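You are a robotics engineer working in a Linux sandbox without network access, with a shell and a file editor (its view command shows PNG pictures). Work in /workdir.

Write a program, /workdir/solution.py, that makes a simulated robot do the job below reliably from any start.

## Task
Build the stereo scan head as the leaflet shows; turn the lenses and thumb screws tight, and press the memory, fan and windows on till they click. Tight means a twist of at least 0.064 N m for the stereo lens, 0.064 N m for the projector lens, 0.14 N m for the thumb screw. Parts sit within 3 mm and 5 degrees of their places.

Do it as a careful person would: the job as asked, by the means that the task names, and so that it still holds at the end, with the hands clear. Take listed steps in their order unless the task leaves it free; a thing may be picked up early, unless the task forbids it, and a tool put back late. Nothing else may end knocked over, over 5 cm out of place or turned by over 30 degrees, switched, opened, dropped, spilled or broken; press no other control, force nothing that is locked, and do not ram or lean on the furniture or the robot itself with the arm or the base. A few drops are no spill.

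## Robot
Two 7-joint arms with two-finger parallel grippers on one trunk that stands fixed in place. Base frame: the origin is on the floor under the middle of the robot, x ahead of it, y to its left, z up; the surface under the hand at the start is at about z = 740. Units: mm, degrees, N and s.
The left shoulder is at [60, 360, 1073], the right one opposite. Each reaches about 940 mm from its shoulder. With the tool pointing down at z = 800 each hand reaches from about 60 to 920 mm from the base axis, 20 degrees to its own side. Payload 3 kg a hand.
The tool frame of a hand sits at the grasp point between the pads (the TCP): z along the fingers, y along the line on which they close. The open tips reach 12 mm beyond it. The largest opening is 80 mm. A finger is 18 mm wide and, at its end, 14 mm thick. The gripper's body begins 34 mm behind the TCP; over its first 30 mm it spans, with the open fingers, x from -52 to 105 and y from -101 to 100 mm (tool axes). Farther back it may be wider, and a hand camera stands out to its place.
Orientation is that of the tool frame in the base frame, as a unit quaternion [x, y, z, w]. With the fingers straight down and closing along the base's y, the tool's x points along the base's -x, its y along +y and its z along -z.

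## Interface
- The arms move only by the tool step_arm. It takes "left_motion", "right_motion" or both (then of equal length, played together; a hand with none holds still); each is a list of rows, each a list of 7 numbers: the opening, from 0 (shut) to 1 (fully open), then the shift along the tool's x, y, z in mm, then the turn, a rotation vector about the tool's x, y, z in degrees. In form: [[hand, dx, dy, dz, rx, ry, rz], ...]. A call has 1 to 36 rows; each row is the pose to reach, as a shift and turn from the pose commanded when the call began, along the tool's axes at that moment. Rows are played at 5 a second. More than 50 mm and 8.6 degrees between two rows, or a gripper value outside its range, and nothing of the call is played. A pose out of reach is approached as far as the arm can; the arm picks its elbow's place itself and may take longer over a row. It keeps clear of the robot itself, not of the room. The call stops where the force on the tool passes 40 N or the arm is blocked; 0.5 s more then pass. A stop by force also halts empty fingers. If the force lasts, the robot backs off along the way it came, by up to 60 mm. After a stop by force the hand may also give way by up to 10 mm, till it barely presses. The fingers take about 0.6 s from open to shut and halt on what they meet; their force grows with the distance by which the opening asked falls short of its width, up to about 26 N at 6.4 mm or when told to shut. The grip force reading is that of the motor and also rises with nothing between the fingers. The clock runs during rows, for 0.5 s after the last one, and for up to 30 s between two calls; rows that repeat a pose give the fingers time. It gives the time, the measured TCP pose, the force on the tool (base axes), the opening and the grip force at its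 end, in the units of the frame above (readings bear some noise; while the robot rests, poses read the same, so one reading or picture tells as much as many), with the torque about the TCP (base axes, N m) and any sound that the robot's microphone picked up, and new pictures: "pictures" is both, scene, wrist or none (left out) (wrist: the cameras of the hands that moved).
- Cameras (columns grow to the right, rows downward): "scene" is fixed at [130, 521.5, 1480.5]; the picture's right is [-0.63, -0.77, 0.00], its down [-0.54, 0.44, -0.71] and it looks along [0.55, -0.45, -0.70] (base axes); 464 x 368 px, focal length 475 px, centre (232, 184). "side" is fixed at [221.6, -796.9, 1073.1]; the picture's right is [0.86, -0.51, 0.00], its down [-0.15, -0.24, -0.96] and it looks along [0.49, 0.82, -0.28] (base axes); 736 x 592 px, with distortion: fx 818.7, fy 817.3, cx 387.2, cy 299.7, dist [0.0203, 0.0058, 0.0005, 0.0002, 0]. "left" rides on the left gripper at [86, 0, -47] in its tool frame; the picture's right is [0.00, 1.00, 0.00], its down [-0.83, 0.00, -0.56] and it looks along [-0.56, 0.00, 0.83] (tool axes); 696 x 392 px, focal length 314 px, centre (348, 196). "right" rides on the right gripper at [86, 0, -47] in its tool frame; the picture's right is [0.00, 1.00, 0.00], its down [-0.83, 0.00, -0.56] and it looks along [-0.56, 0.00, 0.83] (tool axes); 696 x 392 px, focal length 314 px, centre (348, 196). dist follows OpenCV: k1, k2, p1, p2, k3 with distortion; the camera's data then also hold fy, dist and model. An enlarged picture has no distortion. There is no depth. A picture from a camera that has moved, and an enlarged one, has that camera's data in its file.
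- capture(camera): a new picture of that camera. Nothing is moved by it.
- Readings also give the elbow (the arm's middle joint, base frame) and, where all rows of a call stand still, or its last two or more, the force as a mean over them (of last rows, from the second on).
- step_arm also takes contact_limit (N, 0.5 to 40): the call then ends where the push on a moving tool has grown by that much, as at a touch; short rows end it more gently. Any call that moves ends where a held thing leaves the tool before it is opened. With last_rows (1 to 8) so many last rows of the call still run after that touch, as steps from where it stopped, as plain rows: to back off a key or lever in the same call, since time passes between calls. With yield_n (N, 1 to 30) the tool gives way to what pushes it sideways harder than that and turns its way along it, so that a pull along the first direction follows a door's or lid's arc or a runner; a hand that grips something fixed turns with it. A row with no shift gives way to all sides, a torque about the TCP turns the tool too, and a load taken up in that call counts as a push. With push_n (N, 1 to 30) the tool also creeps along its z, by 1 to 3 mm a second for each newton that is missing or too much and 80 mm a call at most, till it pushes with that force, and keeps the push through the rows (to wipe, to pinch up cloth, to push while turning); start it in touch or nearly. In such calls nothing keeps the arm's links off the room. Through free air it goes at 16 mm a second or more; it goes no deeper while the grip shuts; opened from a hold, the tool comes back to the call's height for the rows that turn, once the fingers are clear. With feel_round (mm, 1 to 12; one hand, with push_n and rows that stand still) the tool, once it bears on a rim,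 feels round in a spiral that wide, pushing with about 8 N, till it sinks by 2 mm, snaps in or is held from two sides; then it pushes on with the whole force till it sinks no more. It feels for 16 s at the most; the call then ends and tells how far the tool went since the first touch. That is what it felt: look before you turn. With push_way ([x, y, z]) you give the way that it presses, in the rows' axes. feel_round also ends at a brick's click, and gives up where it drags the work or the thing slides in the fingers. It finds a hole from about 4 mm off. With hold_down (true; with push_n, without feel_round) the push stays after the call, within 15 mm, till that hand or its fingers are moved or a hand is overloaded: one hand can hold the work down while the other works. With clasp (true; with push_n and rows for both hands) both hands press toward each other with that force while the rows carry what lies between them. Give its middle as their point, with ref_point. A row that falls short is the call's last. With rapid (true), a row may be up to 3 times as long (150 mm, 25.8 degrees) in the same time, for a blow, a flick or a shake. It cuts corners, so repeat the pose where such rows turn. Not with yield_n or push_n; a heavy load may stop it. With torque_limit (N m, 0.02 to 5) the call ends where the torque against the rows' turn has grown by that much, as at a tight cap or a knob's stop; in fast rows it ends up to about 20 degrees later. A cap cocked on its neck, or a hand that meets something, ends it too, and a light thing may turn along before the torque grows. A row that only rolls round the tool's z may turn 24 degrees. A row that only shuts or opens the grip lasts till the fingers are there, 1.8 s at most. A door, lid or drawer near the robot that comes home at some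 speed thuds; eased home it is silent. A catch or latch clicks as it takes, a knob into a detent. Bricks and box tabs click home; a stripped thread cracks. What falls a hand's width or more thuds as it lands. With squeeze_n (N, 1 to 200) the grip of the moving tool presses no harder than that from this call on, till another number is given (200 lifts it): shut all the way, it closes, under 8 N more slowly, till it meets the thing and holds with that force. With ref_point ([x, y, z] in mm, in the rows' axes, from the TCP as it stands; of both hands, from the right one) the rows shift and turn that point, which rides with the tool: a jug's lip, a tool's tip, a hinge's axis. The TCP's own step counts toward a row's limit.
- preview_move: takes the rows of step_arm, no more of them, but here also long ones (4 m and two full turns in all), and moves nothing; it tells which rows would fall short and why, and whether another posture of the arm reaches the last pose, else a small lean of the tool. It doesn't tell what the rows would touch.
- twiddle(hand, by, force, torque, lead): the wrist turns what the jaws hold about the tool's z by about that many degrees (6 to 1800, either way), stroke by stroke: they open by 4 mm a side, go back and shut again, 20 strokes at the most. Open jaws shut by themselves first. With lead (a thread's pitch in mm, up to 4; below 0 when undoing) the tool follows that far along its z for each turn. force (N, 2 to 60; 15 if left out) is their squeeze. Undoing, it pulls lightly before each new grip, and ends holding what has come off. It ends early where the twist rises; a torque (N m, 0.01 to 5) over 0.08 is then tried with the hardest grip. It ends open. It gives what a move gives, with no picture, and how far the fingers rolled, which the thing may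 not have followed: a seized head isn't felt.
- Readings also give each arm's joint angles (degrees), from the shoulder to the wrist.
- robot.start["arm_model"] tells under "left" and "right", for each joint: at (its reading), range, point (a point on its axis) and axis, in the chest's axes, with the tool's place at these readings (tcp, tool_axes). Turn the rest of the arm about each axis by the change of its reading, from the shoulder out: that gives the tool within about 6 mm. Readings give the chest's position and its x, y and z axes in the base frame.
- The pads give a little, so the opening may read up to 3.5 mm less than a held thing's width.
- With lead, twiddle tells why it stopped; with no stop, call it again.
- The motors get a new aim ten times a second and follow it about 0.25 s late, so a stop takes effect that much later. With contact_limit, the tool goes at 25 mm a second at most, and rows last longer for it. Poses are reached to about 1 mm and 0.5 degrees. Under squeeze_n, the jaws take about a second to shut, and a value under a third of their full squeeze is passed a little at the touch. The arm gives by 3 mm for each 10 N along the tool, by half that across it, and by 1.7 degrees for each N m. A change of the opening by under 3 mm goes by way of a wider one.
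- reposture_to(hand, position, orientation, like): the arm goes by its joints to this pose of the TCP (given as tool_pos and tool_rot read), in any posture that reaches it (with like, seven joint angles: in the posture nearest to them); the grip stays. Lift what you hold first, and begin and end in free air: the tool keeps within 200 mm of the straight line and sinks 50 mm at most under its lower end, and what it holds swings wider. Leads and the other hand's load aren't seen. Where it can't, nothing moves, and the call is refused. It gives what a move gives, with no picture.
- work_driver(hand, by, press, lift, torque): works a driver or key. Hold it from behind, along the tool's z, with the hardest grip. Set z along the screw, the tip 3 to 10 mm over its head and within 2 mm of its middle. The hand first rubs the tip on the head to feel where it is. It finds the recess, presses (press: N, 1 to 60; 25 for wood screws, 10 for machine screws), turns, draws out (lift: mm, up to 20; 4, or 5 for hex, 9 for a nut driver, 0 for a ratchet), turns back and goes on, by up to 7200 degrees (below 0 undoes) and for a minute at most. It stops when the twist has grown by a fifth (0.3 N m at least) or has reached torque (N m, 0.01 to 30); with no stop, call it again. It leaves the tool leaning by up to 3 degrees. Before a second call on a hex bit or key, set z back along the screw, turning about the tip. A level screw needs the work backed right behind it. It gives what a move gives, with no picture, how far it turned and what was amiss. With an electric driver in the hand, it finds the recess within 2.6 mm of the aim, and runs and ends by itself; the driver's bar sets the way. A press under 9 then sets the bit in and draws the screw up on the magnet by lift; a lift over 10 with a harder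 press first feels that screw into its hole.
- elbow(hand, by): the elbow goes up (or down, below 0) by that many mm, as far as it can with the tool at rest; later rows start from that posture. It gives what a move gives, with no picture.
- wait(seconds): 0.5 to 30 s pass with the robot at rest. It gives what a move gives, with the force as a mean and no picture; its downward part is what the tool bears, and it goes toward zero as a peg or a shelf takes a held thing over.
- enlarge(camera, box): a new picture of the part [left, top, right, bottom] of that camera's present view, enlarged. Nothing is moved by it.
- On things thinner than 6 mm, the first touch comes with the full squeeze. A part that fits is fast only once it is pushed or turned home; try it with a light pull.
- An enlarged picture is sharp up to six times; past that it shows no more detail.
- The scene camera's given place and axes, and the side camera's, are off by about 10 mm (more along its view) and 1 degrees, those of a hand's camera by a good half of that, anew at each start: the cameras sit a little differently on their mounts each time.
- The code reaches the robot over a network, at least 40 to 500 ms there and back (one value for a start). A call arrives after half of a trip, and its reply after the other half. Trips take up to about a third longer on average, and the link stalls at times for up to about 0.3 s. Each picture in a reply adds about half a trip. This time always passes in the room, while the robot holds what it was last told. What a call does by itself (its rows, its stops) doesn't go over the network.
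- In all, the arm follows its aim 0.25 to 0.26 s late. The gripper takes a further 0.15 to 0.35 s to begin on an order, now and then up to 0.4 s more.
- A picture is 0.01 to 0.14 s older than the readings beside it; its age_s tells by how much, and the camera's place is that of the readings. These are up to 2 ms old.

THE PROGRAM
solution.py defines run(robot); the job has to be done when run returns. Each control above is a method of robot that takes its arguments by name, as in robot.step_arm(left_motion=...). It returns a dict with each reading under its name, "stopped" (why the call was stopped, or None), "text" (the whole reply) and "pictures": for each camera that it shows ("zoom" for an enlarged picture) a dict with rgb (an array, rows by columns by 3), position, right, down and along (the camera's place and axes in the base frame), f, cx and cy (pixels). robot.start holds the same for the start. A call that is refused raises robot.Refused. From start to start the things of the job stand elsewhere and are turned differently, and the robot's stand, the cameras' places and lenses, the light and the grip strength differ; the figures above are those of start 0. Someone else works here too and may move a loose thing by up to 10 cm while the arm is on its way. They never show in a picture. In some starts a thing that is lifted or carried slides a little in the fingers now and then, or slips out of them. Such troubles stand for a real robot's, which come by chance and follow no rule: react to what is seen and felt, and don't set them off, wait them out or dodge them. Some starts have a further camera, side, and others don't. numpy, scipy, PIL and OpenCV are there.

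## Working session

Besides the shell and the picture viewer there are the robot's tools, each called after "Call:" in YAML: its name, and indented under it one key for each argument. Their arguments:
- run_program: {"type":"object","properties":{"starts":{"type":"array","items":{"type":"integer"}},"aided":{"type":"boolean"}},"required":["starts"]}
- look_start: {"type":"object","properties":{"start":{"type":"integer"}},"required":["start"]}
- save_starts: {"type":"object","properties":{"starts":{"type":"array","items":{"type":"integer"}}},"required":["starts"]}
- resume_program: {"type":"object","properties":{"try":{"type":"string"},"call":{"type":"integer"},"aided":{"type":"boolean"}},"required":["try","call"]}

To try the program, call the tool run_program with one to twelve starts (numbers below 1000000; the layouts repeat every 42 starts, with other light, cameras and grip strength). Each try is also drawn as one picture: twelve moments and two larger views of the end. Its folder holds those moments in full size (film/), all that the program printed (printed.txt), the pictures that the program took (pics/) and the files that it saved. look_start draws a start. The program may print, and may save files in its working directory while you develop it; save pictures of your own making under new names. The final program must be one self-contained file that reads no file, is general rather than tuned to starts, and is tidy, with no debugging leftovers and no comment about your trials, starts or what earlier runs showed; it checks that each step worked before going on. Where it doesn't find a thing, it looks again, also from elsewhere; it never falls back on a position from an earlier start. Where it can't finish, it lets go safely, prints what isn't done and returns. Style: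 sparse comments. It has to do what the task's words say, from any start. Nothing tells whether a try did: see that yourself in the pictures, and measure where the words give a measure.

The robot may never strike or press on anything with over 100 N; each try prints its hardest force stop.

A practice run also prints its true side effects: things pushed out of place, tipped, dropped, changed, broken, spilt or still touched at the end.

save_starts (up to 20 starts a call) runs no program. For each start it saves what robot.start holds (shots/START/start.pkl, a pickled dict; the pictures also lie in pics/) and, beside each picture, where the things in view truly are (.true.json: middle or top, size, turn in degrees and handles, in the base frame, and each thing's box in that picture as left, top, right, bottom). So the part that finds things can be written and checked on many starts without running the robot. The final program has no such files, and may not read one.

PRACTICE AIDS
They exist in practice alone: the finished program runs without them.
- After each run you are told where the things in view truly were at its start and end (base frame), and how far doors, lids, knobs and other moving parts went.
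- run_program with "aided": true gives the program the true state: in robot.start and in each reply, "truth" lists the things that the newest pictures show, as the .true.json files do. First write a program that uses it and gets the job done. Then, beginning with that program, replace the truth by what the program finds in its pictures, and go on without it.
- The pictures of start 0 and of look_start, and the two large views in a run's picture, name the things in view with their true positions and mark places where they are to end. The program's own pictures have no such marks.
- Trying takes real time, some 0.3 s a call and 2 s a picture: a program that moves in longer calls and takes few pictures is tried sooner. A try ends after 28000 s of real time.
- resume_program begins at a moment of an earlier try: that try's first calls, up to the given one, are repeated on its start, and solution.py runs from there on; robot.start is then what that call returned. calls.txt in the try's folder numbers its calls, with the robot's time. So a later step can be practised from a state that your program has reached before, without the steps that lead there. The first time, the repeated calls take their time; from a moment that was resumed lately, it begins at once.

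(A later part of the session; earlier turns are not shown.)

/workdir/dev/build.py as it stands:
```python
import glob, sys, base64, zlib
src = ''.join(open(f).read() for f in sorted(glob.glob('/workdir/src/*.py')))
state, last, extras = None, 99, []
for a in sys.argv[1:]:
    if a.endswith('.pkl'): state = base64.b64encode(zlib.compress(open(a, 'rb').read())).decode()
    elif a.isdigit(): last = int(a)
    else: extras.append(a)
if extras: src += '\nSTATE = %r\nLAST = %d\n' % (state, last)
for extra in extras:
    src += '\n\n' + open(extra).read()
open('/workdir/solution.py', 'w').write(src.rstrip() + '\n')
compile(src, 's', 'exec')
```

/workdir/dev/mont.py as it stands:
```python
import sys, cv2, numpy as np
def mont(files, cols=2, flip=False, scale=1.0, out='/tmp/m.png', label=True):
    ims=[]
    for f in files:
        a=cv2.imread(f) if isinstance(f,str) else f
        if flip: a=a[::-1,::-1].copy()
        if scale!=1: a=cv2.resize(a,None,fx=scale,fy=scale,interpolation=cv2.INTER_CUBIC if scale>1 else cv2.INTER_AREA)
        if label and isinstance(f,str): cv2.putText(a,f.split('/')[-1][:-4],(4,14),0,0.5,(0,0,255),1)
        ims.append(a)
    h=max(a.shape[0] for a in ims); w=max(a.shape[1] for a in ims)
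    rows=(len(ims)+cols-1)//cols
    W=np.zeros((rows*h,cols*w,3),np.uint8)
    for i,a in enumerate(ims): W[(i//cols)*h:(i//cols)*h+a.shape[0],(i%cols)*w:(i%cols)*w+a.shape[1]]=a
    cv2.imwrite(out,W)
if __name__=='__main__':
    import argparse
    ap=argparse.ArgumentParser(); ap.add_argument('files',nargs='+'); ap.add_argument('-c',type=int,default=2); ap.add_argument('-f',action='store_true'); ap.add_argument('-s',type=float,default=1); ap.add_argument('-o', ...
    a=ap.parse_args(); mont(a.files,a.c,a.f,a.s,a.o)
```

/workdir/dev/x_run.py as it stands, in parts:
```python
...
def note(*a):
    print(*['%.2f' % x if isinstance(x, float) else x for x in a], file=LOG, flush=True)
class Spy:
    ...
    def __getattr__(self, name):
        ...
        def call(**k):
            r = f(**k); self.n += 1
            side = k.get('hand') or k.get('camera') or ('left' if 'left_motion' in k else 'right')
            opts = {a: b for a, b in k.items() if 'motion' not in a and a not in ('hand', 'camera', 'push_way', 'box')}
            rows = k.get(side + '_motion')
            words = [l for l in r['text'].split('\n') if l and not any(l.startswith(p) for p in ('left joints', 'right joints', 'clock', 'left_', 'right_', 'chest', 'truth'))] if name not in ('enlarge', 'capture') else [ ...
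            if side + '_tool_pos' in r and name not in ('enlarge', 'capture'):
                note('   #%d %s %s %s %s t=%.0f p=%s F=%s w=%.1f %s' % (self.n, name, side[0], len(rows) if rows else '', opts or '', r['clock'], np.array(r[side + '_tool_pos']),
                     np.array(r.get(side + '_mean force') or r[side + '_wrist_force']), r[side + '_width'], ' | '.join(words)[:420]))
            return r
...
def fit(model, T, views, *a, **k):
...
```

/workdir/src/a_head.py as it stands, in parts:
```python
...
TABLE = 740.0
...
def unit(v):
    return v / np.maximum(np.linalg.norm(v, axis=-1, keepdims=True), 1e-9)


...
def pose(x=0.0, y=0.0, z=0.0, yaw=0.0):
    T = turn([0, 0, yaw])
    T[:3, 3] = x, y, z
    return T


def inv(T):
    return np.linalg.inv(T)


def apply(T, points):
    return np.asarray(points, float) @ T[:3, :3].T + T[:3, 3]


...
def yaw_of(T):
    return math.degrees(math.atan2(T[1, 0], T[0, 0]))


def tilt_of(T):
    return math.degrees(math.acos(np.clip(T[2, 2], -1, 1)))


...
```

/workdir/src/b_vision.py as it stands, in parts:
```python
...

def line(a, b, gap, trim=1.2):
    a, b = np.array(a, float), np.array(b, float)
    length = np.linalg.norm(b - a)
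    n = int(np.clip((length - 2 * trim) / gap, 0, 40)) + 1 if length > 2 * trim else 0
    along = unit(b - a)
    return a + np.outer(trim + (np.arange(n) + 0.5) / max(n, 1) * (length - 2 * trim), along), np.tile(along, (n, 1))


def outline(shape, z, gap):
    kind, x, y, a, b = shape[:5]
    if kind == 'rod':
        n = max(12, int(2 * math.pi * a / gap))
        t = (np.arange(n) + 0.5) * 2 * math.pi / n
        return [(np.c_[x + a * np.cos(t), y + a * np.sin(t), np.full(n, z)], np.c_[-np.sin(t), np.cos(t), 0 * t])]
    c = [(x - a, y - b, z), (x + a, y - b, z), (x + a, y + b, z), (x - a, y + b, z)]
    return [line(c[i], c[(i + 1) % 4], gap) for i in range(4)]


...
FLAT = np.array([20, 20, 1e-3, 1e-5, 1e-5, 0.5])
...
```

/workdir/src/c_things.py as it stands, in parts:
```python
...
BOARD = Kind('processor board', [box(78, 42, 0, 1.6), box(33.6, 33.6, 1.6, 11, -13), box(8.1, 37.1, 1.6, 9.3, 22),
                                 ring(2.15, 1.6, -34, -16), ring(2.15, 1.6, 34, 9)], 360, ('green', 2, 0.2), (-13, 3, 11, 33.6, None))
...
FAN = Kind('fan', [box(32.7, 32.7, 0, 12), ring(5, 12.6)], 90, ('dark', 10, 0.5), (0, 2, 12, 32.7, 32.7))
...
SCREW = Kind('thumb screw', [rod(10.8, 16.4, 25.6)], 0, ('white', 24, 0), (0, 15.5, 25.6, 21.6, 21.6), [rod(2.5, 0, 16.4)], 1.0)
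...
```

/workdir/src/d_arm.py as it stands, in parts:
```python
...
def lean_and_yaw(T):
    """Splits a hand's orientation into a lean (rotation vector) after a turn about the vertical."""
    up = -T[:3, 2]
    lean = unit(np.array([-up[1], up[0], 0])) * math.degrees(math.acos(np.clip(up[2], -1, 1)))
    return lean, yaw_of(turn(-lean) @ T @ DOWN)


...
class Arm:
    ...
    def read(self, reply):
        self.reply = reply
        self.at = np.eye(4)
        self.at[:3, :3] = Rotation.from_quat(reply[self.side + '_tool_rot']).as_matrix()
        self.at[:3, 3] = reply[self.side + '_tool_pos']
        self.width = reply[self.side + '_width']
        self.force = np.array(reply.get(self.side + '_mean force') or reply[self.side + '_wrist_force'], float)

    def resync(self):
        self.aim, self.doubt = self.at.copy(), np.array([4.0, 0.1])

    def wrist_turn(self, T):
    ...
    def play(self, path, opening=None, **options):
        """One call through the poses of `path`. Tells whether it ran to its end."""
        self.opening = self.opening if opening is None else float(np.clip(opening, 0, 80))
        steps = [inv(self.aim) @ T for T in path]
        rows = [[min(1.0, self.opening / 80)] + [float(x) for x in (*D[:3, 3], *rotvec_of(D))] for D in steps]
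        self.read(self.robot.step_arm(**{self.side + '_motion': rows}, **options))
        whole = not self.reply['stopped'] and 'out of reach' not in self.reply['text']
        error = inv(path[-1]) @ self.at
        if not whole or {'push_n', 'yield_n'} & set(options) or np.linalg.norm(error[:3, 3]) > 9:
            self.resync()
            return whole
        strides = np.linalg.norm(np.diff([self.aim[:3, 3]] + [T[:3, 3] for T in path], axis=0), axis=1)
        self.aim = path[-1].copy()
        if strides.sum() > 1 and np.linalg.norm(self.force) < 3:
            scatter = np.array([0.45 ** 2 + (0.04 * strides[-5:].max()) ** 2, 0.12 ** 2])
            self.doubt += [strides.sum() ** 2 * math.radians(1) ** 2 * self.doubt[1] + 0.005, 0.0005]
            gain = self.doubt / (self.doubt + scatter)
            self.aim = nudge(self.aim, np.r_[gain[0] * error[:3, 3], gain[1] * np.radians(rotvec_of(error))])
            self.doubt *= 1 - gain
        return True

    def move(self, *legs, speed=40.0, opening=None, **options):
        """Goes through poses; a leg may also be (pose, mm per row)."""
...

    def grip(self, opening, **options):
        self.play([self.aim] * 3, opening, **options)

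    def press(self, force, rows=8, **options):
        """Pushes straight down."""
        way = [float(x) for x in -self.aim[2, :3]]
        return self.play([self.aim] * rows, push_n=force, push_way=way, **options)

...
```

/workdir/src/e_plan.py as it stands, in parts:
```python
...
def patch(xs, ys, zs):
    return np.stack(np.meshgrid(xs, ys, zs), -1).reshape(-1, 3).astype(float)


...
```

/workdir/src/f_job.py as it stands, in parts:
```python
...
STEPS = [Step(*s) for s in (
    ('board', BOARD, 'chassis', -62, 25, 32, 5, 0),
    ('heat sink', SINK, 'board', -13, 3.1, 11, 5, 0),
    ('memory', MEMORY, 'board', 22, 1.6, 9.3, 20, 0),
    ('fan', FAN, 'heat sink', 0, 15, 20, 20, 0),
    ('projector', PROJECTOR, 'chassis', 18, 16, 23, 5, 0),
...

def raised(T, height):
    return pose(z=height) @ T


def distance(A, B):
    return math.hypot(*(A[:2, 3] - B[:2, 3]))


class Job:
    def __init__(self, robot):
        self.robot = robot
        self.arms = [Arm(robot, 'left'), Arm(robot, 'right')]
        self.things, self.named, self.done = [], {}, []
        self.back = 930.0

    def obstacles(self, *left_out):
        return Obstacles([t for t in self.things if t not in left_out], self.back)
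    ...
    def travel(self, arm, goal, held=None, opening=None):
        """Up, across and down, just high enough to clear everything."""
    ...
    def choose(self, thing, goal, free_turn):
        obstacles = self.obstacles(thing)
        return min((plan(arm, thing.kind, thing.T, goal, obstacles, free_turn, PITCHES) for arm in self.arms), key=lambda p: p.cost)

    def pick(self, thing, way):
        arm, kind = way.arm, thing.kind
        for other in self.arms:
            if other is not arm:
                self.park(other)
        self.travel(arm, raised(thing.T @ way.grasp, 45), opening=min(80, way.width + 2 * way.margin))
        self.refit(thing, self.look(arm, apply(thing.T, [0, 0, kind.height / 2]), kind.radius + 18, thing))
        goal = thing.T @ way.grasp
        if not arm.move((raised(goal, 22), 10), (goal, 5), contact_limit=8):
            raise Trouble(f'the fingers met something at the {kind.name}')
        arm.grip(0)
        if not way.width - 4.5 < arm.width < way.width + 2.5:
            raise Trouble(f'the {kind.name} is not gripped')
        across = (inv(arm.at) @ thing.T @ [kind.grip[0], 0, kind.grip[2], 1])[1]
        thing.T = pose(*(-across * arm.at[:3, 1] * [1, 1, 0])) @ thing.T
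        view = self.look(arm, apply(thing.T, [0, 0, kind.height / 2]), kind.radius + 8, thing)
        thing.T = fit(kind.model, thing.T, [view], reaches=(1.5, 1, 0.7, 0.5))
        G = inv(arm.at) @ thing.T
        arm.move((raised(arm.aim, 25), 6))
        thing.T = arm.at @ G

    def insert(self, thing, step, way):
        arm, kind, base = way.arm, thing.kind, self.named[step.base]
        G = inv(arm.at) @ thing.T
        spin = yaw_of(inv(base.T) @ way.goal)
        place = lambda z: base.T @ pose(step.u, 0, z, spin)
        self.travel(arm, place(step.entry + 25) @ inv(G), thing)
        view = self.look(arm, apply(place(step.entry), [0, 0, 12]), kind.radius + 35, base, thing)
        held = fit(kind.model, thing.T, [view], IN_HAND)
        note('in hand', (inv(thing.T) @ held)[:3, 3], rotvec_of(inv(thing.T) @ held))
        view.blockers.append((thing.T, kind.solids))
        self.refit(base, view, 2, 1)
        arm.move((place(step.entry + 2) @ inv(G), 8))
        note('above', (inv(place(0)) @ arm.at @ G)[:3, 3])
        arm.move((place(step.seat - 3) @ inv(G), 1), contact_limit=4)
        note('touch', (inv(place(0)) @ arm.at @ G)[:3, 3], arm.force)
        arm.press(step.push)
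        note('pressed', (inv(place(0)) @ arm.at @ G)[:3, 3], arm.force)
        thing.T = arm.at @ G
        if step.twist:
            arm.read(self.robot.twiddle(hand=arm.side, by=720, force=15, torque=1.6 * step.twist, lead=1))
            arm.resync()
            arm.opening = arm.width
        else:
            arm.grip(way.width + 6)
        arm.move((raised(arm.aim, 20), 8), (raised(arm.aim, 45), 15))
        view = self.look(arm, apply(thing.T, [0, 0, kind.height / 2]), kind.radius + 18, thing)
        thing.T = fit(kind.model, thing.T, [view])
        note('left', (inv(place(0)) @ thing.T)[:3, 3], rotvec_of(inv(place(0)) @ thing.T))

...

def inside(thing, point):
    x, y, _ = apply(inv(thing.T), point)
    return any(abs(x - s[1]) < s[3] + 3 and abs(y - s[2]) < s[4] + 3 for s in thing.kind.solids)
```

Call:
resume_program:
  try: "009_start0"
  call: 32

```text
start 0: the program ran to its end; ended at 198 s after 73 calls; force stops 0; side effects: none; picture: runs/013_start0/film.png
truly, at the start (base frame, mm): scanner chassis middle [696.0, 22.0, 782.0], turned -97.0 degrees; processor board middle [798.0, 235.0, 746.0], turned -90.0 degrees; copper heat sink middle [526.0, 221.0, 750.0], turned -88.0 degrees; camera module middle [567.0, -158.0, 756.0], turned -91.0 degrees; camera module middle [574.0, -298.0, 756.0], turned -72.0 degrees; pattern projector middle [528.0, -381.0, 755.0], turned -105.0 degrees; stripe slide middle [627.0, -261.0, 748.0], turned -71.0 degrees; texture camera middle [815.0, -314.0, 768.0], turned -99.0 degrees; drying cartridge middle [636.0, -391.0, 755.0], turned -91.0 degrees; scanner cover middle [858.0, -14.0, 776.0], turned -99.0 degrees; cooling fan middle [674.0, 274.0, 746.0], turned -79.0 degrees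; memory module middle [874.0, 284.0, 770.0], turned -98.0 degrees; stereo lens middle [685.0, -259.0, 757.0], turned -107.0 degrees; stereo lens middle [666.0, -332.0, 757.0], turned -110.0 degrees; projector lens middle [781.0, -251.0, 757.0], turned -111.0 degrees; thumb screw middle [884.0, 359.0, 758.0], turned -98.0 degrees
truly, at the end (base frame, mm): scanner chassis middle [696.0, 22.0, 782.0], turned -97.0 degrees; processor board middle [798.0, 235.0, 746.0], turned -90.0 degrees; copper heat sink middle [526.0, 221.0, 750.0], turned -88.0 degrees; camera module middle [567.0, -158.0, 756.0], turned -91.0 degrees; camera module middle [574.0, -298.0, 756.0], turned -72.0 degrees; pattern projector middle [528.0, -381.0, 755.0], turned -105.0 degrees; stripe slide middle [627.0, -261.0, 748.0], turned -71.0 degrees; texture camera middle [815.0, -314.0, 768.0], turned -99.0 degrees; drying cartridge middle [636.0, -391.0, 755.0], turned -91.0 degrees; scanner cover middle [858.0, -14.0, 776.0], turned -99.0 degrees; cooling fan middle [674.0, 274.0, 746.0], turned -79.0 degrees; memory module middle [874.0, 284.0, 770.0], turned -98.0 degrees; stereo lens middle [685.0, -259.0, 757.0], turned -107.0 degrees; stereo lens middle [666.0, -332.0, 757.0], turned -110.0 degrees; projector lens middle [781.0, -251.0, 757.0], turned -111.0 degrees; thumb screw middle [884.0, 359.0, 758.0], turned -98.0 degrees
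```

```bash
cd /workdir/runs/013_start0 && grep "RES\|push_n\|Trace\|Err\|efus" log.txt | cut -c1-300
```

```text
RES 1 0.20 {} [0.62 0.64 0.41] [0. 0. 0.] [-1.28  0.5  -1.19 -0.2  -0.08 -0.17  0.16  0.03 -0.34  0.59]
RES 1 0.80 {} [0.6  0.35 0.21] [0. 0. 0.] [-0.32 -0.8   1.33 -0.26  0.45 -0.09  0.38  0.68 -0.31 -0.25]
RES 4 0.80 {} [0.53 0.61 0.73] [0. 0. 0.] [-0.79 -0.34  0.06  0.58 -0.98  0.57 -0.01  0.26 -0.33  0.47]
RES 16 0.80 {} [0.86 0.93 0.69] [0. 0. 0.] [-1.14  0.61  0.52 -0.58  0.27  0.52 -0.38 -1.6   1.39  0.42]
RES 1 0.80 {'yield_n': 5} [0.54 0.4  0.17] [0. 0. 0.] [-0.79  0.04  0.7  -0.51  0.62 -0.62  0.36  0.29 -0.69  0.34]
RES 1 0.80 {'contact_limit': 10} [0.53 0.68 0.06] [0. 0. 0.] [-0.18 -0.05  1.14 -0.75  0.12 -0.44  0.76 -0.23 -0.1  -0.19]
RES still [ 0.    0.    0.   -0.03  0.09 -0.    0.03 -0.09  0.    0.    0.    0.  ]
RES grip [ 0.    0.    0.   -0.03  0.09 -0.    0.03 -0.09  0.    0.    0.    0.  ]
   #102 step_arm l 4 {'push_n': 3} t=193 p=[600.8 197.3 893.4] F=[-0.26  0.06 -0.16] w=80.1 
   #103 step_arm l 4 {'push_n': 3} t=194 p=[600.8 197.1 888.6] F=[-0.04  0.01 -0.28] w=80.1 
   #104 step_arm l 4 {'push_n': 3} t=196 p=[601.1 197.2 883.5] F=[-0.07 -0.16 -0.41] w=80.1 
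   #105 step_arm l 4 {'push_n': 3} t=198 p=[600.8 197.4 878.4] F=[ 0.34  0.04 -0.13] w=80.1 
RES push [ 0.14 -0.14  5.5   0.05 -0.17  4.8  -0.34  0.01  5.1   0.19  0.31  5.1 ]
```

```bash
cd /workdir
python3 - <<'EOF'
p='/workdir/src/d_arm.py'
s=open(p).read()
s=s.replace('''    def grip(self, opening''','''    def home_in(self, goal, within=0.35):
        """Small corrections till the measured place is right, the height aside."""
        for attempt in range(12):
            miss = goal[:3, 3] - self.at[:3, 3]
            if math.hypot(*miss[:2]) < within * (1 + attempt / 10) and abs(miss[2]) < 0.9:
                return
            self.play([raised(goal, 0.2 * (attempt % 2))] * 2)

    def grip(self, opening''')
s=s.replace("if strides.sum() > 1 and","if strides.sum() > 0.1 and")
open(p,'w').write(s)
p='/workdir/src/a_head.py'
s=open(p).read()
s=s.replace('''def inv(T):''','''def raised(T, height):
    return pose(z=height) @ T


def distance(A, B):
    return math.hypot(*(A[:2, 3] - B[:2, 3]))


def inv(T):''')
open(p,'w').write(s)
p='/workdir/src/f_job.py'
s=open(p).read()
a=s.index('def raised('); b=s.index('class Job:')
s=s[:a]+s[b:]
s=s.replace('''        arm.grip(0)
''','''        arm.home_in(goal, 0.5)
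        arm.grip(0)
''')
a=s.index("        arm.move((place(step.entry + 2)"); b=s.index("        thing.T = arm.at @ G\n        if step.twist")
s=s[:a]+'''        above = place(step.entry + 3) @ inv(G)
        arm.move((above, 8))
        arm.home_in(above)
        note('above', (inv(place(0)) @ arm.at @ G)[:3, 3])
        arm.press(4, min(36, int(step.entry - step.seat) + 8), yield_n=1.5)
        note('touch', (inv(place(0)) @ arm.at @ G)[:3, 3], arm.force)
        if step.push > 5:
            for force in (8, 12, 16, 22):
                arm.press(force, 6)
                note('pressed', (inv(place(0)) @ arm.at @ G)[:3, 3], arm.force)
'''+s[b:]
s=s.replace("('board', BOARD, 'chassis', -62, 25, 32, 5, 0)","('board', BOARD, 'chassis', -62, 25, 31, 5, 0)")
open(p,'w').write(s)
EOF
python3 dev/build.py dev/x_run.py 13
```

```text
(no output)
```

Call:
run_program:
  starts: [0]

```text
start 0: the program ran to its end; ended at 156 s after 65 calls; force stops 0; side effects: sc board is still touched; sc sink is still touched; picture: runs/014_start0/film.png
truly, at the start (base frame, mm): scanner chassis middle [696.0, 22.0, 782.0], turned -97.0 degrees; processor board middle [798.0, 235.0, 746.0], turned -90.0 degrees; copper heat sink middle [526.0, 221.0, 750.0], turned -88.0 degrees; camera module middle [567.0, -158.0, 756.0], turned -91.0 degrees; camera module middle [574.0, -298.0, 756.0], turned -72.0 degrees; pattern projector middle [528.0, -381.0, 755.0], turned -105.0 degrees; stripe slide middle [627.0, -261.0, 748.0], turned -71.0 degrees; texture camera middle [815.0, -314.0, 768.0], turned -99.0 degrees; drying cartridge middle [636.0, -391.0, 755.0], turned -91.0 degrees; scanner cover middle [858.0, -14.0, 776.0], turned -99.0 degrees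; cooling fan middle [674.0, 274.0, 746.0], turned -79.0 degrees; memory module middle [874.0, 284.0, 770.0], turned -98.0 degrees; stereo lens middle [685.0, -259.0, 757.0], turned -107.0 degrees; stereo lens middle [666.0, -332.0, 757.0], turned -110.0 degrees; projector lens middle [781.0, -251.0, 757.0], turned -111.0 degrees; thumb screw middle [884.0, 359.0, 758.0], turned -98.0 degrees
truly, at the end (base frame, mm): scanner chassis middle [696.0, 22.0, 782.0], turned -97.0 degrees; processor board middle [468.0, 426.0, 1025.0], turned 180.0 degrees; copper heat sink middle [709.0, 97.0, 813.0], turned -98.0 degrees; camera module middle [567.0, -158.0, 756.0], turned -91.0 degrees; camera module middle [574.0, -298.0, 756.0], turned -72.0 degrees; pattern projector middle [528.0, -381.0, 755.0], turned -105.0 degrees; stripe slide middle [627.0, -261.0, 748.0], turned -71.0 degrees; texture camera middle [815.0, -314.0, 768.0], turned -99.0 degrees; drying cartridge middle [636.0, -391.0, 755.0], turned -91.0 degrees; scanner cover middle [858.0, -14.0, 776.0], turned -99.0 degrees; cooling fan middle [674.0, 274.0, 746.0], turned -79.0 degrees; memory module middle [874.0, 284.0, 770.0], turned -98.0 degrees; stereo lens middle [685.0, -259.0, 757.0], turned -107.0 degrees; stereo lens middle [666.0, -332.0, 757.0], turned -110.0 degrees; projector lens middle [781.0, -251.0, 757.0], turned -111.0 degrees; thumb screw middle [884.0, 359.0, 758.0], turned -98.0 degrees
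~~~~~~~~^^^^^^^^^^^^^^^^^^
  File "solution.py", line 916, in insert
    self.refit(base, view, 2, 1)
    ~~~~~~~~~~^^^^^^^^^^^^^^^^^^
  File "solution.py", line 877, in refit
    raise Trouble(f'the {thing.kind.name} is not where it was')
<run_path>.Trouble: the processor board is not where it was
```

```bash
cd /workdir/runs/014_start0; sed -n '/checkpoint survey/,$p' log.txt | cut -c1-200 | head -32; grep -n "arm.grip(0)" -B2 -A2 /workdir/src/f_job.py;  sed -n '/def insert/,/def fit_part/p' /workdir/src/f_job.py
```

```text
== checkpoint survey call 32
board left 6.13 [-13.  -0.  15.] (array([0., 0., 0.]), 180.0) 7
   #33 step_arm l 26  t=99 p=[799.1 249.5 799.8] F=[-0.04  0.27 -0.01] w=47.8 
      fit #34 ['BOARD'] moved [-0.25 -0.09  0.  ] [0.   0.   0.03] support 0.89 1.00
   #35 step_arm l 10 {'contact_limit': 8} t=102 p=[798.6 249.6 754.7] F=[ 0.14  0.15 -0.32] w=47.8 
   #36 step_arm l 2  t=104 p=[798.8 248.3 754.8] F=[-0.6 -0.2  0. ] w=47.8 
   #37 step_arm l 3  t=106 p=[798.8 248.3 754.7] F=[ 0.19 -0.13 -0.02] w=32.9 
      fit #38 ['BOARD'] moved [0.02 0.3  0.  ] [-0.    0.    0.03] support 0.87 0.80
   #39 step_arm l 7  t=108 p=[797.6 247.9 780.6] F=[ 0.09 -0.05 -0.21] w=32.9 
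   #40 step_arm l 14  t=112 p=[704.9  95.5 810.5] F=[ 0.12 -0.14 -0.41] w=32.9 
      fit #41 ['BOARD'] moved [0.38 0.12 0.38] [ 0.11 -0.16 -0.18] support 0.91 0.80
in hand [0.38 0.12 0.38] [ 0.11 -0.16 -0.18]
      fit #41 ['CHASSIS'] moved [ 0.35  0.29 -0.  ] [-0.   0.  -0.2] support 0.88 0.14
   #42 step_arm l 5  t=114 p=[707.2  95.4 789.1] F=[-0.07  0.06 -0.52] w=32.9 
   #43 step_arm l 2  t=116 p=[706.3  96.  788.1] F=[ 0.   0.5 -0.7] w=32.9 
   #44 step_arm l 2  t=117 p=[706.5  96.  789.1] F=[ 0.1 -0.2 -1.2] w=32.9 
   #45 step_arm l 2  t=118 p=[706.5  96.  789.1] F=[ 0.1 -0.9  0.2] w=32.9 
   #46 step_arm l 2  t=119 p=[705.7  95.4 788.9] F=[ 0.4 -0.3 -0.2] w=32.9 
   #47 step_arm l 2  t=120 p=[706.6  96.  789. ] F=[ 0.  -0.2 -0.3] w=32.9 
   #48 step_arm l 2  t=121 p=[706.6  96.  789. ] F=[ 0.2  0.5 -0.1] w=32.9 
   #49 step_arm l 2  t=123 p=[705.8  95.4 789.1] F=[0.6 0.5 0. ] w=32.9 
   #50 step_arm l 2  t=124 p=[705.2  95.9 788.9] F=[ 0.1 -0.7 -0.5] w=32.9 
   #51 step_arm l 2  t=125 p=[705.2  95.9 788.9] F=[-0.1 -0.3 -0.1] w=32.9 
above [ 0.21 -0.6  34.2 ]
   #52 step_arm l 14 {'push_n': 4, 'yield_n': 1.5} t=128 p=[705.9  96.3 779.6] F=[0.3  0.02 2.23] w=32.9 
touch [-0.28  0.01 24.9 ] [0.3  0.02 2.23]
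   #53 step_arm l 3  t=130 p=[705.7  96.  777.5] F=[ 0.34 -0.22  1.02] w=41.6 
   #54 step_arm l 7  t=132 p=[703.4  97.2 822.4] F=[-0.28 -0.16 -0.34] w=41.6 
      fit #55 ['BOARD'] moved [0.   0.32 0.  ] [ 0.    0.   -0.63] support 0.17 1.00
left [-0.27  0.32 24.9 ] [ 0.   -0.01 -0.73]
== checkpoint board call 55
heat sink right 3.57 [ 0.  -0.  25.5] (array([0., 0., 0.]), 180.0) 7
129-            raise Trouble(f'the fingers met something at the {kind.name}')
130-        arm.home_in(goal, 0.5)
131:        arm.grip(0)
132-        if not way.width - 4.5 < arm.width < way.width + 2.5:
133-            raise Trouble(f'the {kind.name} is not gripped')
    def insert(self, thing, step, way):
        arm, kind, base = way.arm, thing.kind, self.named[step.base]
        G = inv(arm.at) @ thing.T
        spin = yaw_of(inv(base.T) @ way.goal)
        place = lambda z: base.T @ pose(step.u, 0, z, spin)
        self.travel(arm, place(step.entry + 25) @ inv(G), thing)
        view = self.look(arm, apply(place(step.entry), [0, 0, 12]), kind.radius + 35, base, thing)
        held = fit(kind.model, thing.T, [view], IN_HAND)
        note('in hand', (inv(thing.T) @ held)[:3, 3], rotvec_of(inv(thing.T) @ held))
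        view.blockers.append((thing.T, kind.solids))
        self.refit(base, view, 2, 1)
        above = place(step.entry + 3) @ inv(G)
        arm.move((above, 8))
        arm.home_in(above)
        note('above', (inv(place(0)) @ arm.at @ G)[:3, 3])
        arm.press(4, min(36, int(step.entry - step.seat) + 8), yield_n=1.5)
        note('touch', (inv(place(0)) @ arm.at @ G)[:3, 3], arm.force)
        if step.push > 5:
            for force in (8, 12, 16, 22):
                arm.press(force, 6)
                note('pressed', (inv(place(0)) @ arm.at @ G)[:3, 3], arm.force)
        thing.T = arm.at @ G
        if step.twist:
            arm.read(self.robot.twiddle(hand=arm.side, by=720, force=15, torque=1.6 * step.twist, lead=1))
            arm.resync()
            arm.opening = arm.width
        else:
            arm.grip(way.width + 6)
        arm.move((raised(arm.aim, 20), 8), (raised(arm.aim, 45), 15))
        view = self.look(arm, apply(thing.T, [0, 0, kind.height / 2]), kind.radius + 18, thing)
        thing.T = fit(kind.model, thing.T, [view])
        note('left', (inv(place(0)) @ thing.T)[:3, 3], rotvec_of(inv(place(0)) @ thing.T))

    def fit_part(self, step):
```

```bash
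cd /workdir && python3 - <<'EOF'
p='/workdir/src/d_arm.py'
s=open(p).read()
s=s.replace("self.play([raised(goal, 0.2 * (attempt % 2))] * 2)","self.play([raised(goal, 0.5)] + [goal] * 3)")
s=s.replace("np.array(reply.get(self.side + '_mean force') or reply[self.side + '_wrist_force'], float)","np.array(reply[self.side + '_wrist_force'], float)")
s=s.replace('''        self.aim, self.doubt = self.at.copy(), np.array([4.0, 0.1])
''','''        give = self.force @ self.at[:3, :3] * [0.15, 0.15, 0.3] * (np.linalg.norm(self.force) > 2)
        self.aim, self.doubt = self.at @ pose(*-give), np.array([4.0, 0.1])
''')
s=s.replace("if strides.sum() > 0.1 and","if strides.sum() > 0.4 and")
open(p,'w').write(s)
p='/workdir/src/f_job.py'
s=open(p).read()
s=s.replace('''        thing.T = arm.at @ G
        if step.twist:''','''        arm.press(1, 5)
        note('eased', (inv(place(0)) @ arm.at @ G)[:3, 3], arm.force)
        thing.T = arm.at @ G
        if step.twist:''')
open(p,'w').write(s)
p='/workdir/dev/x_run.py'
s=open(p).read()
s=s.replace("np.array(r.get(side + '_mean force') or r[side + '_wrist_force'])","np.array(r[side + '_wrist_force'])")
open(p,'w').write(s)
EOF
python3 dev/build.py dev/x_run.py 13 runs/014_start0/ck_032.pkl
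```

```text
(no output)
```

Call:
resume_program:
  try: "014_start0"
  call: 32

```text
start 0: the program ran to its end; ended at 294 s after 115 calls; force stops 0; side effects: none; picture: runs/015_start0/film.png
truly, at the start (base frame, mm): scanner chassis middle [696.0, 22.0, 782.0], turned -97.0 degrees; processor board middle [798.0, 235.0, 746.0], turned -90.0 degrees; copper heat sink middle [526.0, 221.0, 750.0], turned -88.0 degrees; camera module middle [567.0, -158.0, 756.0], turned -91.0 degrees; camera module middle [574.0, -298.0, 756.0], turned -72.0 degrees; pattern projector middle [528.0, -381.0, 755.0], turned -105.0 degrees; stripe slide middle [627.0, -261.0, 748.0], turned -71.0 degrees; texture camera middle [815.0, -314.0, 768.0], turned -99.0 degrees; drying cartridge middle [636.0, -391.0, 755.0], turned -91.0 degrees; scanner cover middle [858.0, -14.0, 776.0], turned -99.0 degrees; cooling fan middle [674.0, 274.0, 746.0], turned -79.0 degrees; memory module middle [874.0, 284.0, 770.0], turned -98.0 degrees; stereo lens middle [685.0, -259.0, 757.0], turned -107.0 degrees; stereo lens middle [666.0, -332.0, 757.0], turned -110.0 degrees; projector lens middle [781.0, -251.0, 757.0], turned -111.0 degrees; thumb screw middle [884.0, 359.0, 758.0], turned -98.0 degrees
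truly, at the end (base frame, mm): scanner chassis middle [696.0, 22.0, 782.0], turned -97.0 degrees; processor board middle [705.0, 84.0, 771.0], turned -97.0 degrees; copper heat sink middle [706.0, 97.0, 779.0], turned -97.0 degrees; camera module middle [567.0, -158.0, 756.0], turned -91.0 degrees; camera module middle [574.0, -298.0, 756.0], turned -72.0 degrees; pattern projector middle [694.0, 4.0, 771.0], turned -97.0 degrees; stripe slide middle [627.0, -261.0, 748.0], turned -71.0 degrees; texture camera middle [815.0, -314.0, 768.0], turned -99.0 degrees; drying cartridge middle [636.0, -391.0, 755.0], turned -91.0 degrees; scanner cover middle [858.0, -14.0, 776.0], turned -99.0 degrees; cooling fan middle [706.0, 97.0, 791.0], turned -98.0 degrees; memory module middle [704.0, 62.0, 783.0], turned -98.0 degrees; stereo lens middle [685.0, -259.0, 757.0], turned -107.0 degrees; stereo lens middle [666.0, -332.0, 757.0], turned -110.0 degrees; projector lens middle [781.0, -251.0, 757.0], turned -111.0 degrees; thumb screw middle [884.0, 359.0, 758.0], turned -98.0 degrees
; save(job, step.name)
    ~~~~~~~~~~~~^^^^^^
  File "solution.py", line 947, in fit_part
    note(step.name, way.arm.side, way.cost, way.grasp[:3, 3], lean_and_yaw(way.grasp), way.margin)
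                                            ~~~~~~~~~^^^^^^^
TypeError: 'NoneType' object is not subscriptable
```

```bash
cd /workdir/runs/015_start0; grep -v "step_arm [lr] [0-9]*  t=.*w=[0-9.]* $" log.txt | cut -c1-260 | sed 's/^ *//; s/step_arm //'
```

```text
board left 6.13 [-13.  -0.  15.] (array([0., 0., 0.]), 180.0) 7
fit #34 ['BOARD'] moved [-0.04 -0.23  0.  ] [ 0.   -0.    0.05] support 0.93 1.00
#35 l 10 {'contact_limit': 8} t=72 p=[797.9 250.1 754.8] F=[0.  0.3 0.2] w=48.0 
fit #40 ['BOARD'] moved [0.06 0.23 0.  ] [ 0.    0.   -0.03] support 0.92 0.80
fit #43 ['BOARD'] moved [ 0.3  -0.01  0.27] [ 0.13 -0.24 -0.23] support 0.93 0.80
in hand [ 0.3  -0.01  0.27] [ 0.13 -0.24 -0.23]
fit #43 ['CHASSIS'] moved [ 0.1   0.17 -0.  ] [-0.   -0.   -0.19] support 0.90 0.14
above [-0.13  0.27 33.57]
#45 l 14 {'push_n': 4, 'yield_n': 1.5} t=90 p=[706.2  96.2 780.1] F=[ 1.5 -0.6  2.8] w=32.9 
touch [-0.12  0.53 25.2 ] [ 1.5 -0.6  2.8]
#46 l 5 {'push_n': 1} t=92 p=[705.8  96.5 780.2] F=[ 0.1 -0.1  0.1] w=32.9 
eased [-0.38 -0.01 25.28] [ 0.1 -0.1  0.1]
fit #49 ['BOARD'] moved [ 0.18 -0.16  0.  ] [ 0.   -0.   -0.34] support 0.91 1.00
left [-0.21 -0.16 25.29] [-0.24  0.06  0.01]
== checkpoint board call 49
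heat sink right 3.59 [ 0.  -0.  25.5] (array([0., 0., 0.]), 180.0) 7
fit #52 ['SINK'] moved [ 0.16 -0.29 -0.  ] [0.   0.   0.62] support 0.83 1.00
#53 r 10 {'contact_limit': 8} t=112 p=[524.8 220.9 765.2] F=[-0.6 -1.   0.6] w=42.3 
fit #56 ['SINK'] moved [-1.01  0.14 -0.  ] [-0.    0.   -0.13] support 0.87 0.71
fit #59 ['SINK'] moved [ 0.29 -0.03  0.11] [ 0.2  0.4 -0.3] support 0.94 0.71
in hand [ 0.29 -0.03  0.11] [ 0.2  0.4 -0.3]
fit #59 ['BOARD'] moved [ 0.52 -0.14  0.  ] [ 0.   -0.    0.22] support 0.85 0.92
above [ 0.26  0.17 14.1 ]
#70 r 15 {'push_n': 4, 'yield_n': 1.5} t=141 p=[706.1  95.5 793.8] F=[-2.1 -0.3  3. ] w=27.3 
touch [-0.51  0.56  3.2 ] [-2.1 -0.3  3. ]
#71 r 5 {'push_n': 1} t=143 p=[706.   95.4 793.9] F=[-0.2  0.3 -0.1] w=27.3 
eased [-0.36  0.44  3.3 ] [-0.2  0.3 -0.1]
fit #74 ['SINK'] moved [0.68 0.15 0.  ] [0.   0.   0.28] support 0.93 0.76
left [0.32 0.59 3.3 ] [-0.01 -0.01  0.23]
== checkpoint heat sink call 74
memory left 7.64 [-0.   -1.48 27.38] (array([10., -0.,  0.]), 89.99999999999999) 7
fit #77 ['MEMORY'] moved [ 0.49 -0.75  0.  ] [ 0.   -0.    0.39] support 0.92 0.68
#78 l 10 {'contact_limit': 8} t=161 p=[872.8 284.5 786.4] F=[ 0.5 -0.5  0. ] w=17.2 
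fit #81 ['MEMORY'] moved [ 0.21 -3.94  0.  ] [-0.    0.    0.37] support 0.68 0.37
fit #84 ['MEMORY'] moved [-0.23  0.18  1.41] [-1.18  0.78  0.87] support 0.90 0.57
in hand [-0.23  0.18  1.41] [-1.18  0.78  0.87]
fit #84 ['BOARD'] moved [0.48 0.04 0.  ] [ 0.   -0.   -0.18] support 0.86 0.89
above [-0.23  0.02 12.35]
#91 l 15 {'push_n': 4, 'yield_n': 1.5} t=184 p=[704.2  60.6 801.4] F=[ 0.  -0.2  3.7] w=2.3 
touch [0.2  0.76 8.94] [ 0.  -0.2  3.7]
#92 l 6 {'push_n': 8} t=186 p=[705.2  60.4 800.4] F=[1.2 1.  7.7] w=2.3 
pressed [0.26 1.94 7.94] [1.2 1.  7.7]
#93 l 6 {'push_n': 12} t=188 p=[705.9  60.2 799.7] F=[ 0.8 -0.1 10.7] w=2.3 
pressed [0.42 2.72 7.24] [ 0.8 -0.1 10.7]
#94 l 6 {'push_n': 16} t=190 p=[706.3  60.1 799.6] F=[ 0.   1.2 16.9] w=2.3 
pressed [0.46 3.25 7.13] [ 0.   1.2 16.9]
#95 l 6 {'push_n': 22} t=192 p=[706.9  59.9 799.3] F=[-0.3  1.4 21.2] w=2.3 
pressed [0.63 3.93 6.83] [-0.3  1.4 21.2]
#96 l 5 {'push_n': 1} t=194 p=[704.5  60.6 801.6] F=[-0.8 -1.3  1.4] w=2.3 
eased [0.16 1.   9.15] [-0.8 -1.3  1.4]
fit #99 ['MEMORY'] moved [-0.9  -4.59  0.  ] [ 0.  -0.   0.4] support 0.89 0.80
left [-0.74 -3.59  9.14] [ 0.12 -0.03  0.35]
== checkpoint memory call 99
fan left 4.59 [-0.  0. 16.] (array([ 0., -0.,  0.]), 0.0) 7
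fit #101 ['FAN'] moved [ 0.15 -0.38 -0.  ] [-0.    0.    0.52] support 0.88 1.00
#102 l 10 {'contact_limit': 8} t=206 p=[672.1 274.1 756.3] F=[0.  0.8 1.1] w=47.0 
fit #115 ['FAN'] moved [ 0.28 -0.31  0.  ] [-0.   -0.    0.13] support 0.80 0.76
fit #118 ['FAN'] moved [-0.19  0.08  0.07] [-0.19 -0.34 -0.58] support 0.82 0.76
in hand [-0.19  0.08  0.07] [-0.19 -0.34 -0.58]
fit #118 ['SINK'] moved [ 0.19 -0.48 -0.  ] [ 0.   -0.   -0.44] support 0.92 0.57
above [-0.    0.26 22.49]
#120 l 13 {'push_n': 4, 'yield_n': 1.5} t=237 p=[706.7  98.2 800.6] F=[-1.6  0.6  3.4] w=32.5 heard: snap
touch [ 0.67  0.18 16.  ] [-1.6  0.6  3.4]
#121 l 6 {'push_n': 8} t=239 p=[706.9  98.1 800.5] F=[-1.8  1.5  8. ] w=32.5 
pressed [ 0.74  0.39 15.9 ] [-1.8  1.5  8. ]
#122 l 6 {'push_n': 12} t=241 p=[707.   98.  800.4] F=[-3.6  0.5 14. ] w=32.5 
pressed [ 0.83  0.54 15.8 ] [-3.6  0.5 14. ]
#123 l 6 {'push_n': 16} t=243 p=[707.1  97.9 800.4] F=[-4.3  1.  14.2] w=32.5 
pressed [ 0.91  0.65 15.8 ] [-4.3  1.  14.2]
#124 l 6 {'push_n': 22} t=245 p=[707.3  97.7 800.2] F=[-7.4  1.5 20.5] w=32.5 
pressed [ 1.09  0.88 15.6 ] [-7.4  1.5 20.5]
#125 l 5 {'push_n': 1} t=247 p=[706.2  98.2 800.7] F=[-0.4 -0.3  0.3] w=32.5 
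eased [ 0.74 -0.32 16.09] [-0.4 -0.3  0.3]
fit #128 ['FAN'] moved [-0.57  0.4  -0.  ] [ 0. -0. -0.] support 0.86 1.00
left [ 0.16  0.08 16.1 ] [-0.06  0.09 -0.08]
== checkpoint fan call 128
projector right 1.46 [ 0. -0. 25.] (array([0., 0., 0.]), 180.0) 7
fit #131 ['PROJECTOR'] moved [ 0.04  0.43 -0.  ] [-0.   -0.   -0.79] support 0.76 1.00
#132 r 10 {'contact_limit': 8} t=266 p=[ 528.4 -380.7  762.9] F=[-0.3  0.2  0.5] w=55.6 
fit #137 ['PROJECTOR'] moved [-0.7   0.23  0.  ] [-0.   -0.    0.24] support 0.71 0.74
fit #140 ['PROJECTOR'] moved [ 0.19 -0.43  0.13] [-0.27 -1.07  0.21] support 0.86 0.74
in hand [ 0.19 -0.43  0.13] [-0.27 -1.07  0.21]
fit #140 ['CHASSIS'] moved [ 0.34 -0.05  0.  ] [-0.   -0.    0.19] support 0.75 0.24
above [-0.1   0.33 26.8 ]
#143 r 15 {'push_n': 4, 'yield_n': 1.5} t=288 p=[694.    4.7 781.5] F=[0.7 0.6 3.4] w=41.7 
touch [-0.9   0.33 16.  ] [0.7 0.6 3.4]
#144 r 5 {'push_n': 1} t=290 p=[693.8   4.5 781.5] F=[ 0.  -1.1  0.5] w=41.7 
eased [-0.68  0.16 16.  ] [ 0.  -1.1  0.5]
fit #147 ['PROJECTOR'] moved [ 0.75 -0.2  -0.  ] [ 0.   -0.   -0.36] support 0.83 0.85
left [ 0.07 -0.04 16.  ] [ 0.17  0.01 -0.29]
== checkpoint projector call 147
Traceback (most recent call last):
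File "solution.py", line 1031, in run
job.fit_part(step); save(job, step.name)
~~~~~~~~~~~~^^^^^^
File "solution.py", line 947, in fit_part
note(step.name, way.arm.side, way.cost, way.grasp[:3, 3], lean_and_yaw(way.grasp), way.margin)
~~~~~~~~~^^^^^^^
TypeError: 'NoneType' object is not subscriptable
```

```bash
cd /workdir/runs/015_start0 && python3 ../../dev/mont.py -c 3 -s 0.8 v077.jpg v081.jpg v084.jpg v099.jpg v101.jpg v115.jpg v118.jpg v128.jpg v140.jpg
```

```text
(no output)
```

View /tmp/m.png

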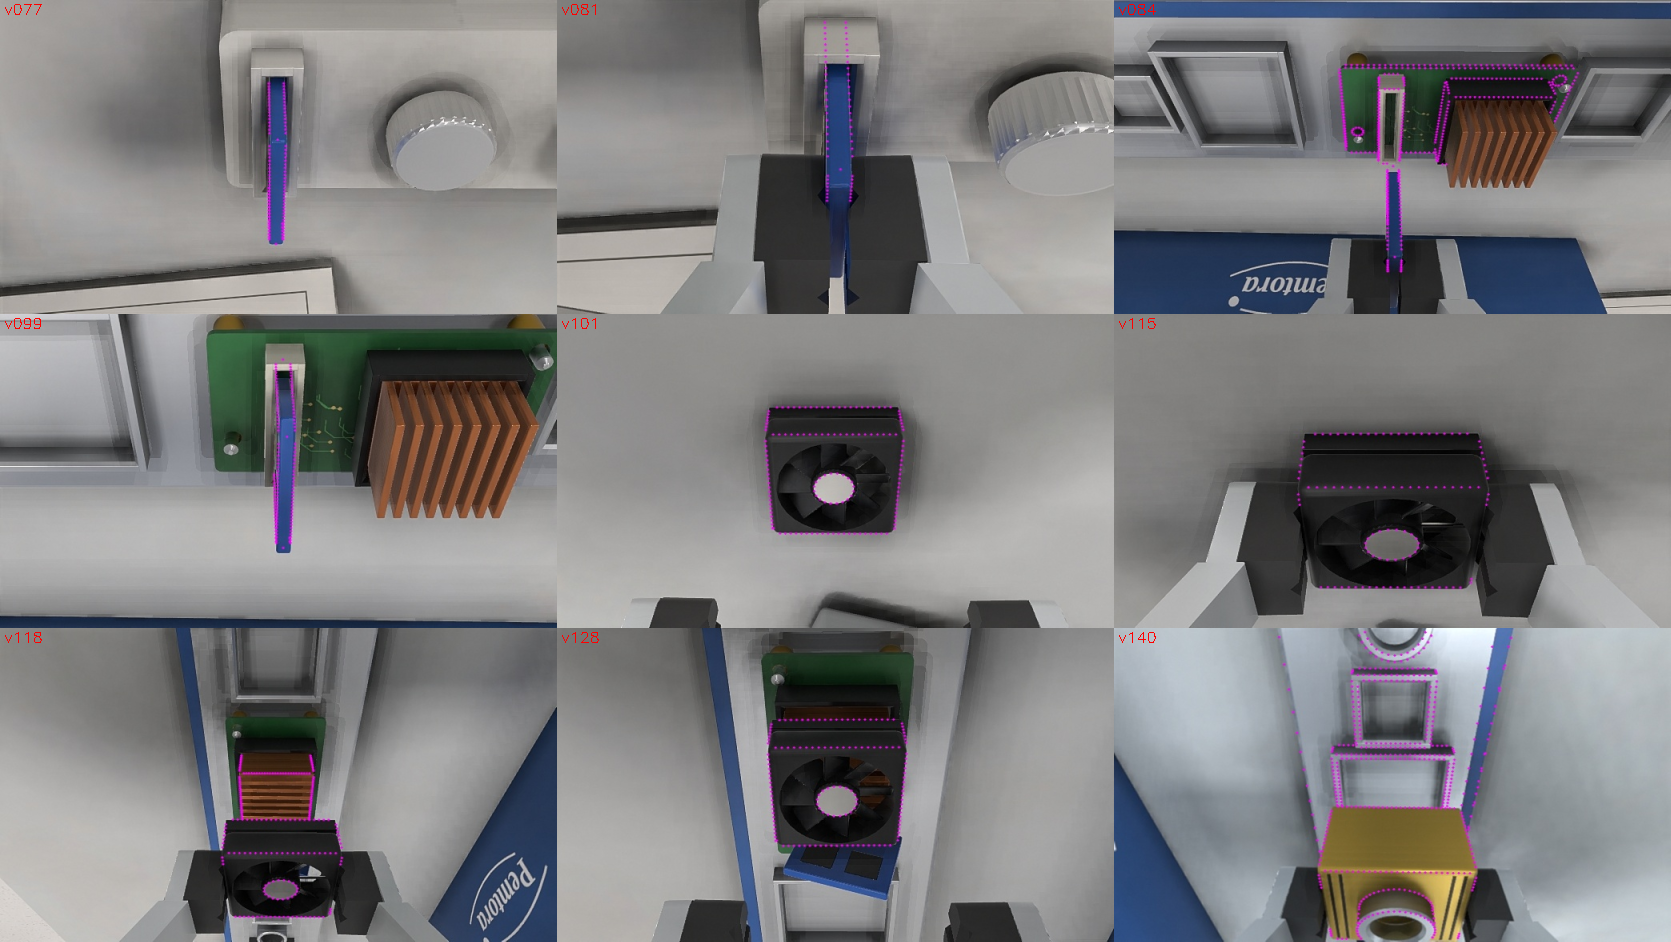

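```bash
cd /workdir && python3 - <<'EOF'
p='/workdir/src/b_vision.py'
s=open(p).read()
a=s.index('def line('); b=s.index('def outline')
s=s[:a]+'''def line(a, b, gap):
    a, b = np.array(a, float), np.array(b, float)
    length = np.linalg.norm(b - a)
    trim = min(1.2, length / 4)
    n = int(np.clip((length - 2 * trim) / gap, 3, 40)) + 1 if length > 2.5 else 0
    along = unit(b - a)
    return a + np.outer(trim + (np.arange(n) + 0.5) / max(n, 1) * (length - 2 * trim), along), np.tile(along, (n, 1))


'''+s[b:]
open(p,'w').write(s)
p='/workdir/src/f_job.py'
s=open(p).read()
s=s.replace("thing.T = fit(kind.model, thing.T, [view], reaches=(1.5, 1, 0.7, 0.5))","thing.T = fit(kind.model, thing.T, [view], FLAT * [0.02, 0.02, 1, 1, 1, 1], (1.2, 0.8, 0.6))")
s=s.replace("('fan', FAN, 'heat sink', 0, 15, 20, 20, 0)","('fan', FAN, 'heat sink', 0, 16, 20, 20, 0)")
s=s.replace("for force in (8, 12, 16, 22):","for force in (8, 14):")
a=s.index("    def fit_part(")
b=s.index("def inside(")
s=s[:a]+'''    def put_down(self, thing, way):
        arm, kind = way.arm, thing.kind
        G = inv(arm.at) @ thing.T
        self.travel(arm, raised(way.goal, 20) @ inv(G), thing)
        arm.move((raised(way.goal, 4) @ inv(G), 8))
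        arm.press(3, 8)
        arm.press(1, 4)
        thing.T = upright(arm.at @ G, TABLE)
        arm.grip(way.width + 6)
        arm.move((raised(arm.aim, 30), 10))

    def free_spot(self, thing, yaw):
        others = np.concatenate([apply(t.T, t.kind.skin) for t in self.things if t is not thing])[:, :2]
        spots = patch(np.arange(520, 640, 10), np.arange(-150, 151, 15), [TABLE])
        room = np.linalg.norm(spots[:, None, :2] - others, axis=-1).min(1)
        return pose(*spots[(np.minimum(room, 125) - 0.05 * np.abs(spots[:, 1])).argmax()], yaw)

    def fit_part(self, step):
        goal = self.named[step.base].T @ pose(step.u, 0, step.seat)
        loose = [t for t in self.things if t.kind is step.kind and t not in self.named.values()]
        thing = min(loose, key=lambda t: distance(t.T, goal))
        way = self.choose(thing, goal, not step.kind.period)
        if way.grasp is None or step.twist and step.kind is not SCREW and tilt_of(way.grasp) < 179:
            way = self.choose(thing, self.free_spot(thing, yaw_of(goal)), not step.kind.period)
            note('relay', way.arm.side, way.cost, way.grasp[:3, 3], lean_and_yaw(way.grasp), way.margin)
            self.pick(thing, way)
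            self.put_down(thing, way)
            way = self.choose(thing, goal, not step.kind.period)
        note(step.name, way.arm.side, way.cost, way.grasp[:3, 3], lean_and_yaw(way.grasp), way.margin)
        self.pick(thing, way)
        self.insert(thing, step, way)
        self.named[step.name] = thing


def upright(T, z):
    return pose(*T[:2, 3], z, yaw_of(T))


'''+s[b:]
open(p,'w').write(s)
EOF
cat > dev/show.sh <<'EOF'
#!/bin/bash
# show.sh RUN [from-pattern]
cd /workdir/runs/$1_start*; grep -v "step_arm [lr] [0-9]*  t=.*w=[0-9.]* $" log.txt | grep -v "fit #\|contact_limit': 8.*w=[0-9.]* $\|'push_n': 1}.*w=[0-9.]* $\|^eased" | cut -c1-${2:-330} | sed 's/^ *//; s/step_arm //; s/  */ /g'
EOF
chmod +x dev/show.sh; python3 dev/build.py dev/x_run.py 13 runs/015_start0/ck_074.pkl; sed -n '1,3p;72,76p' runs/015_start0/calls.txt
```

```text
1 2.3 s step_arm
2 4.7 s step_arm
3 6.9 s step_arm
72 144.6 s step_arm
73 146.8 s step_arm
74 147.1 s enlarge
75 151.9 s step_arm
76 157.4 s step_arm
```

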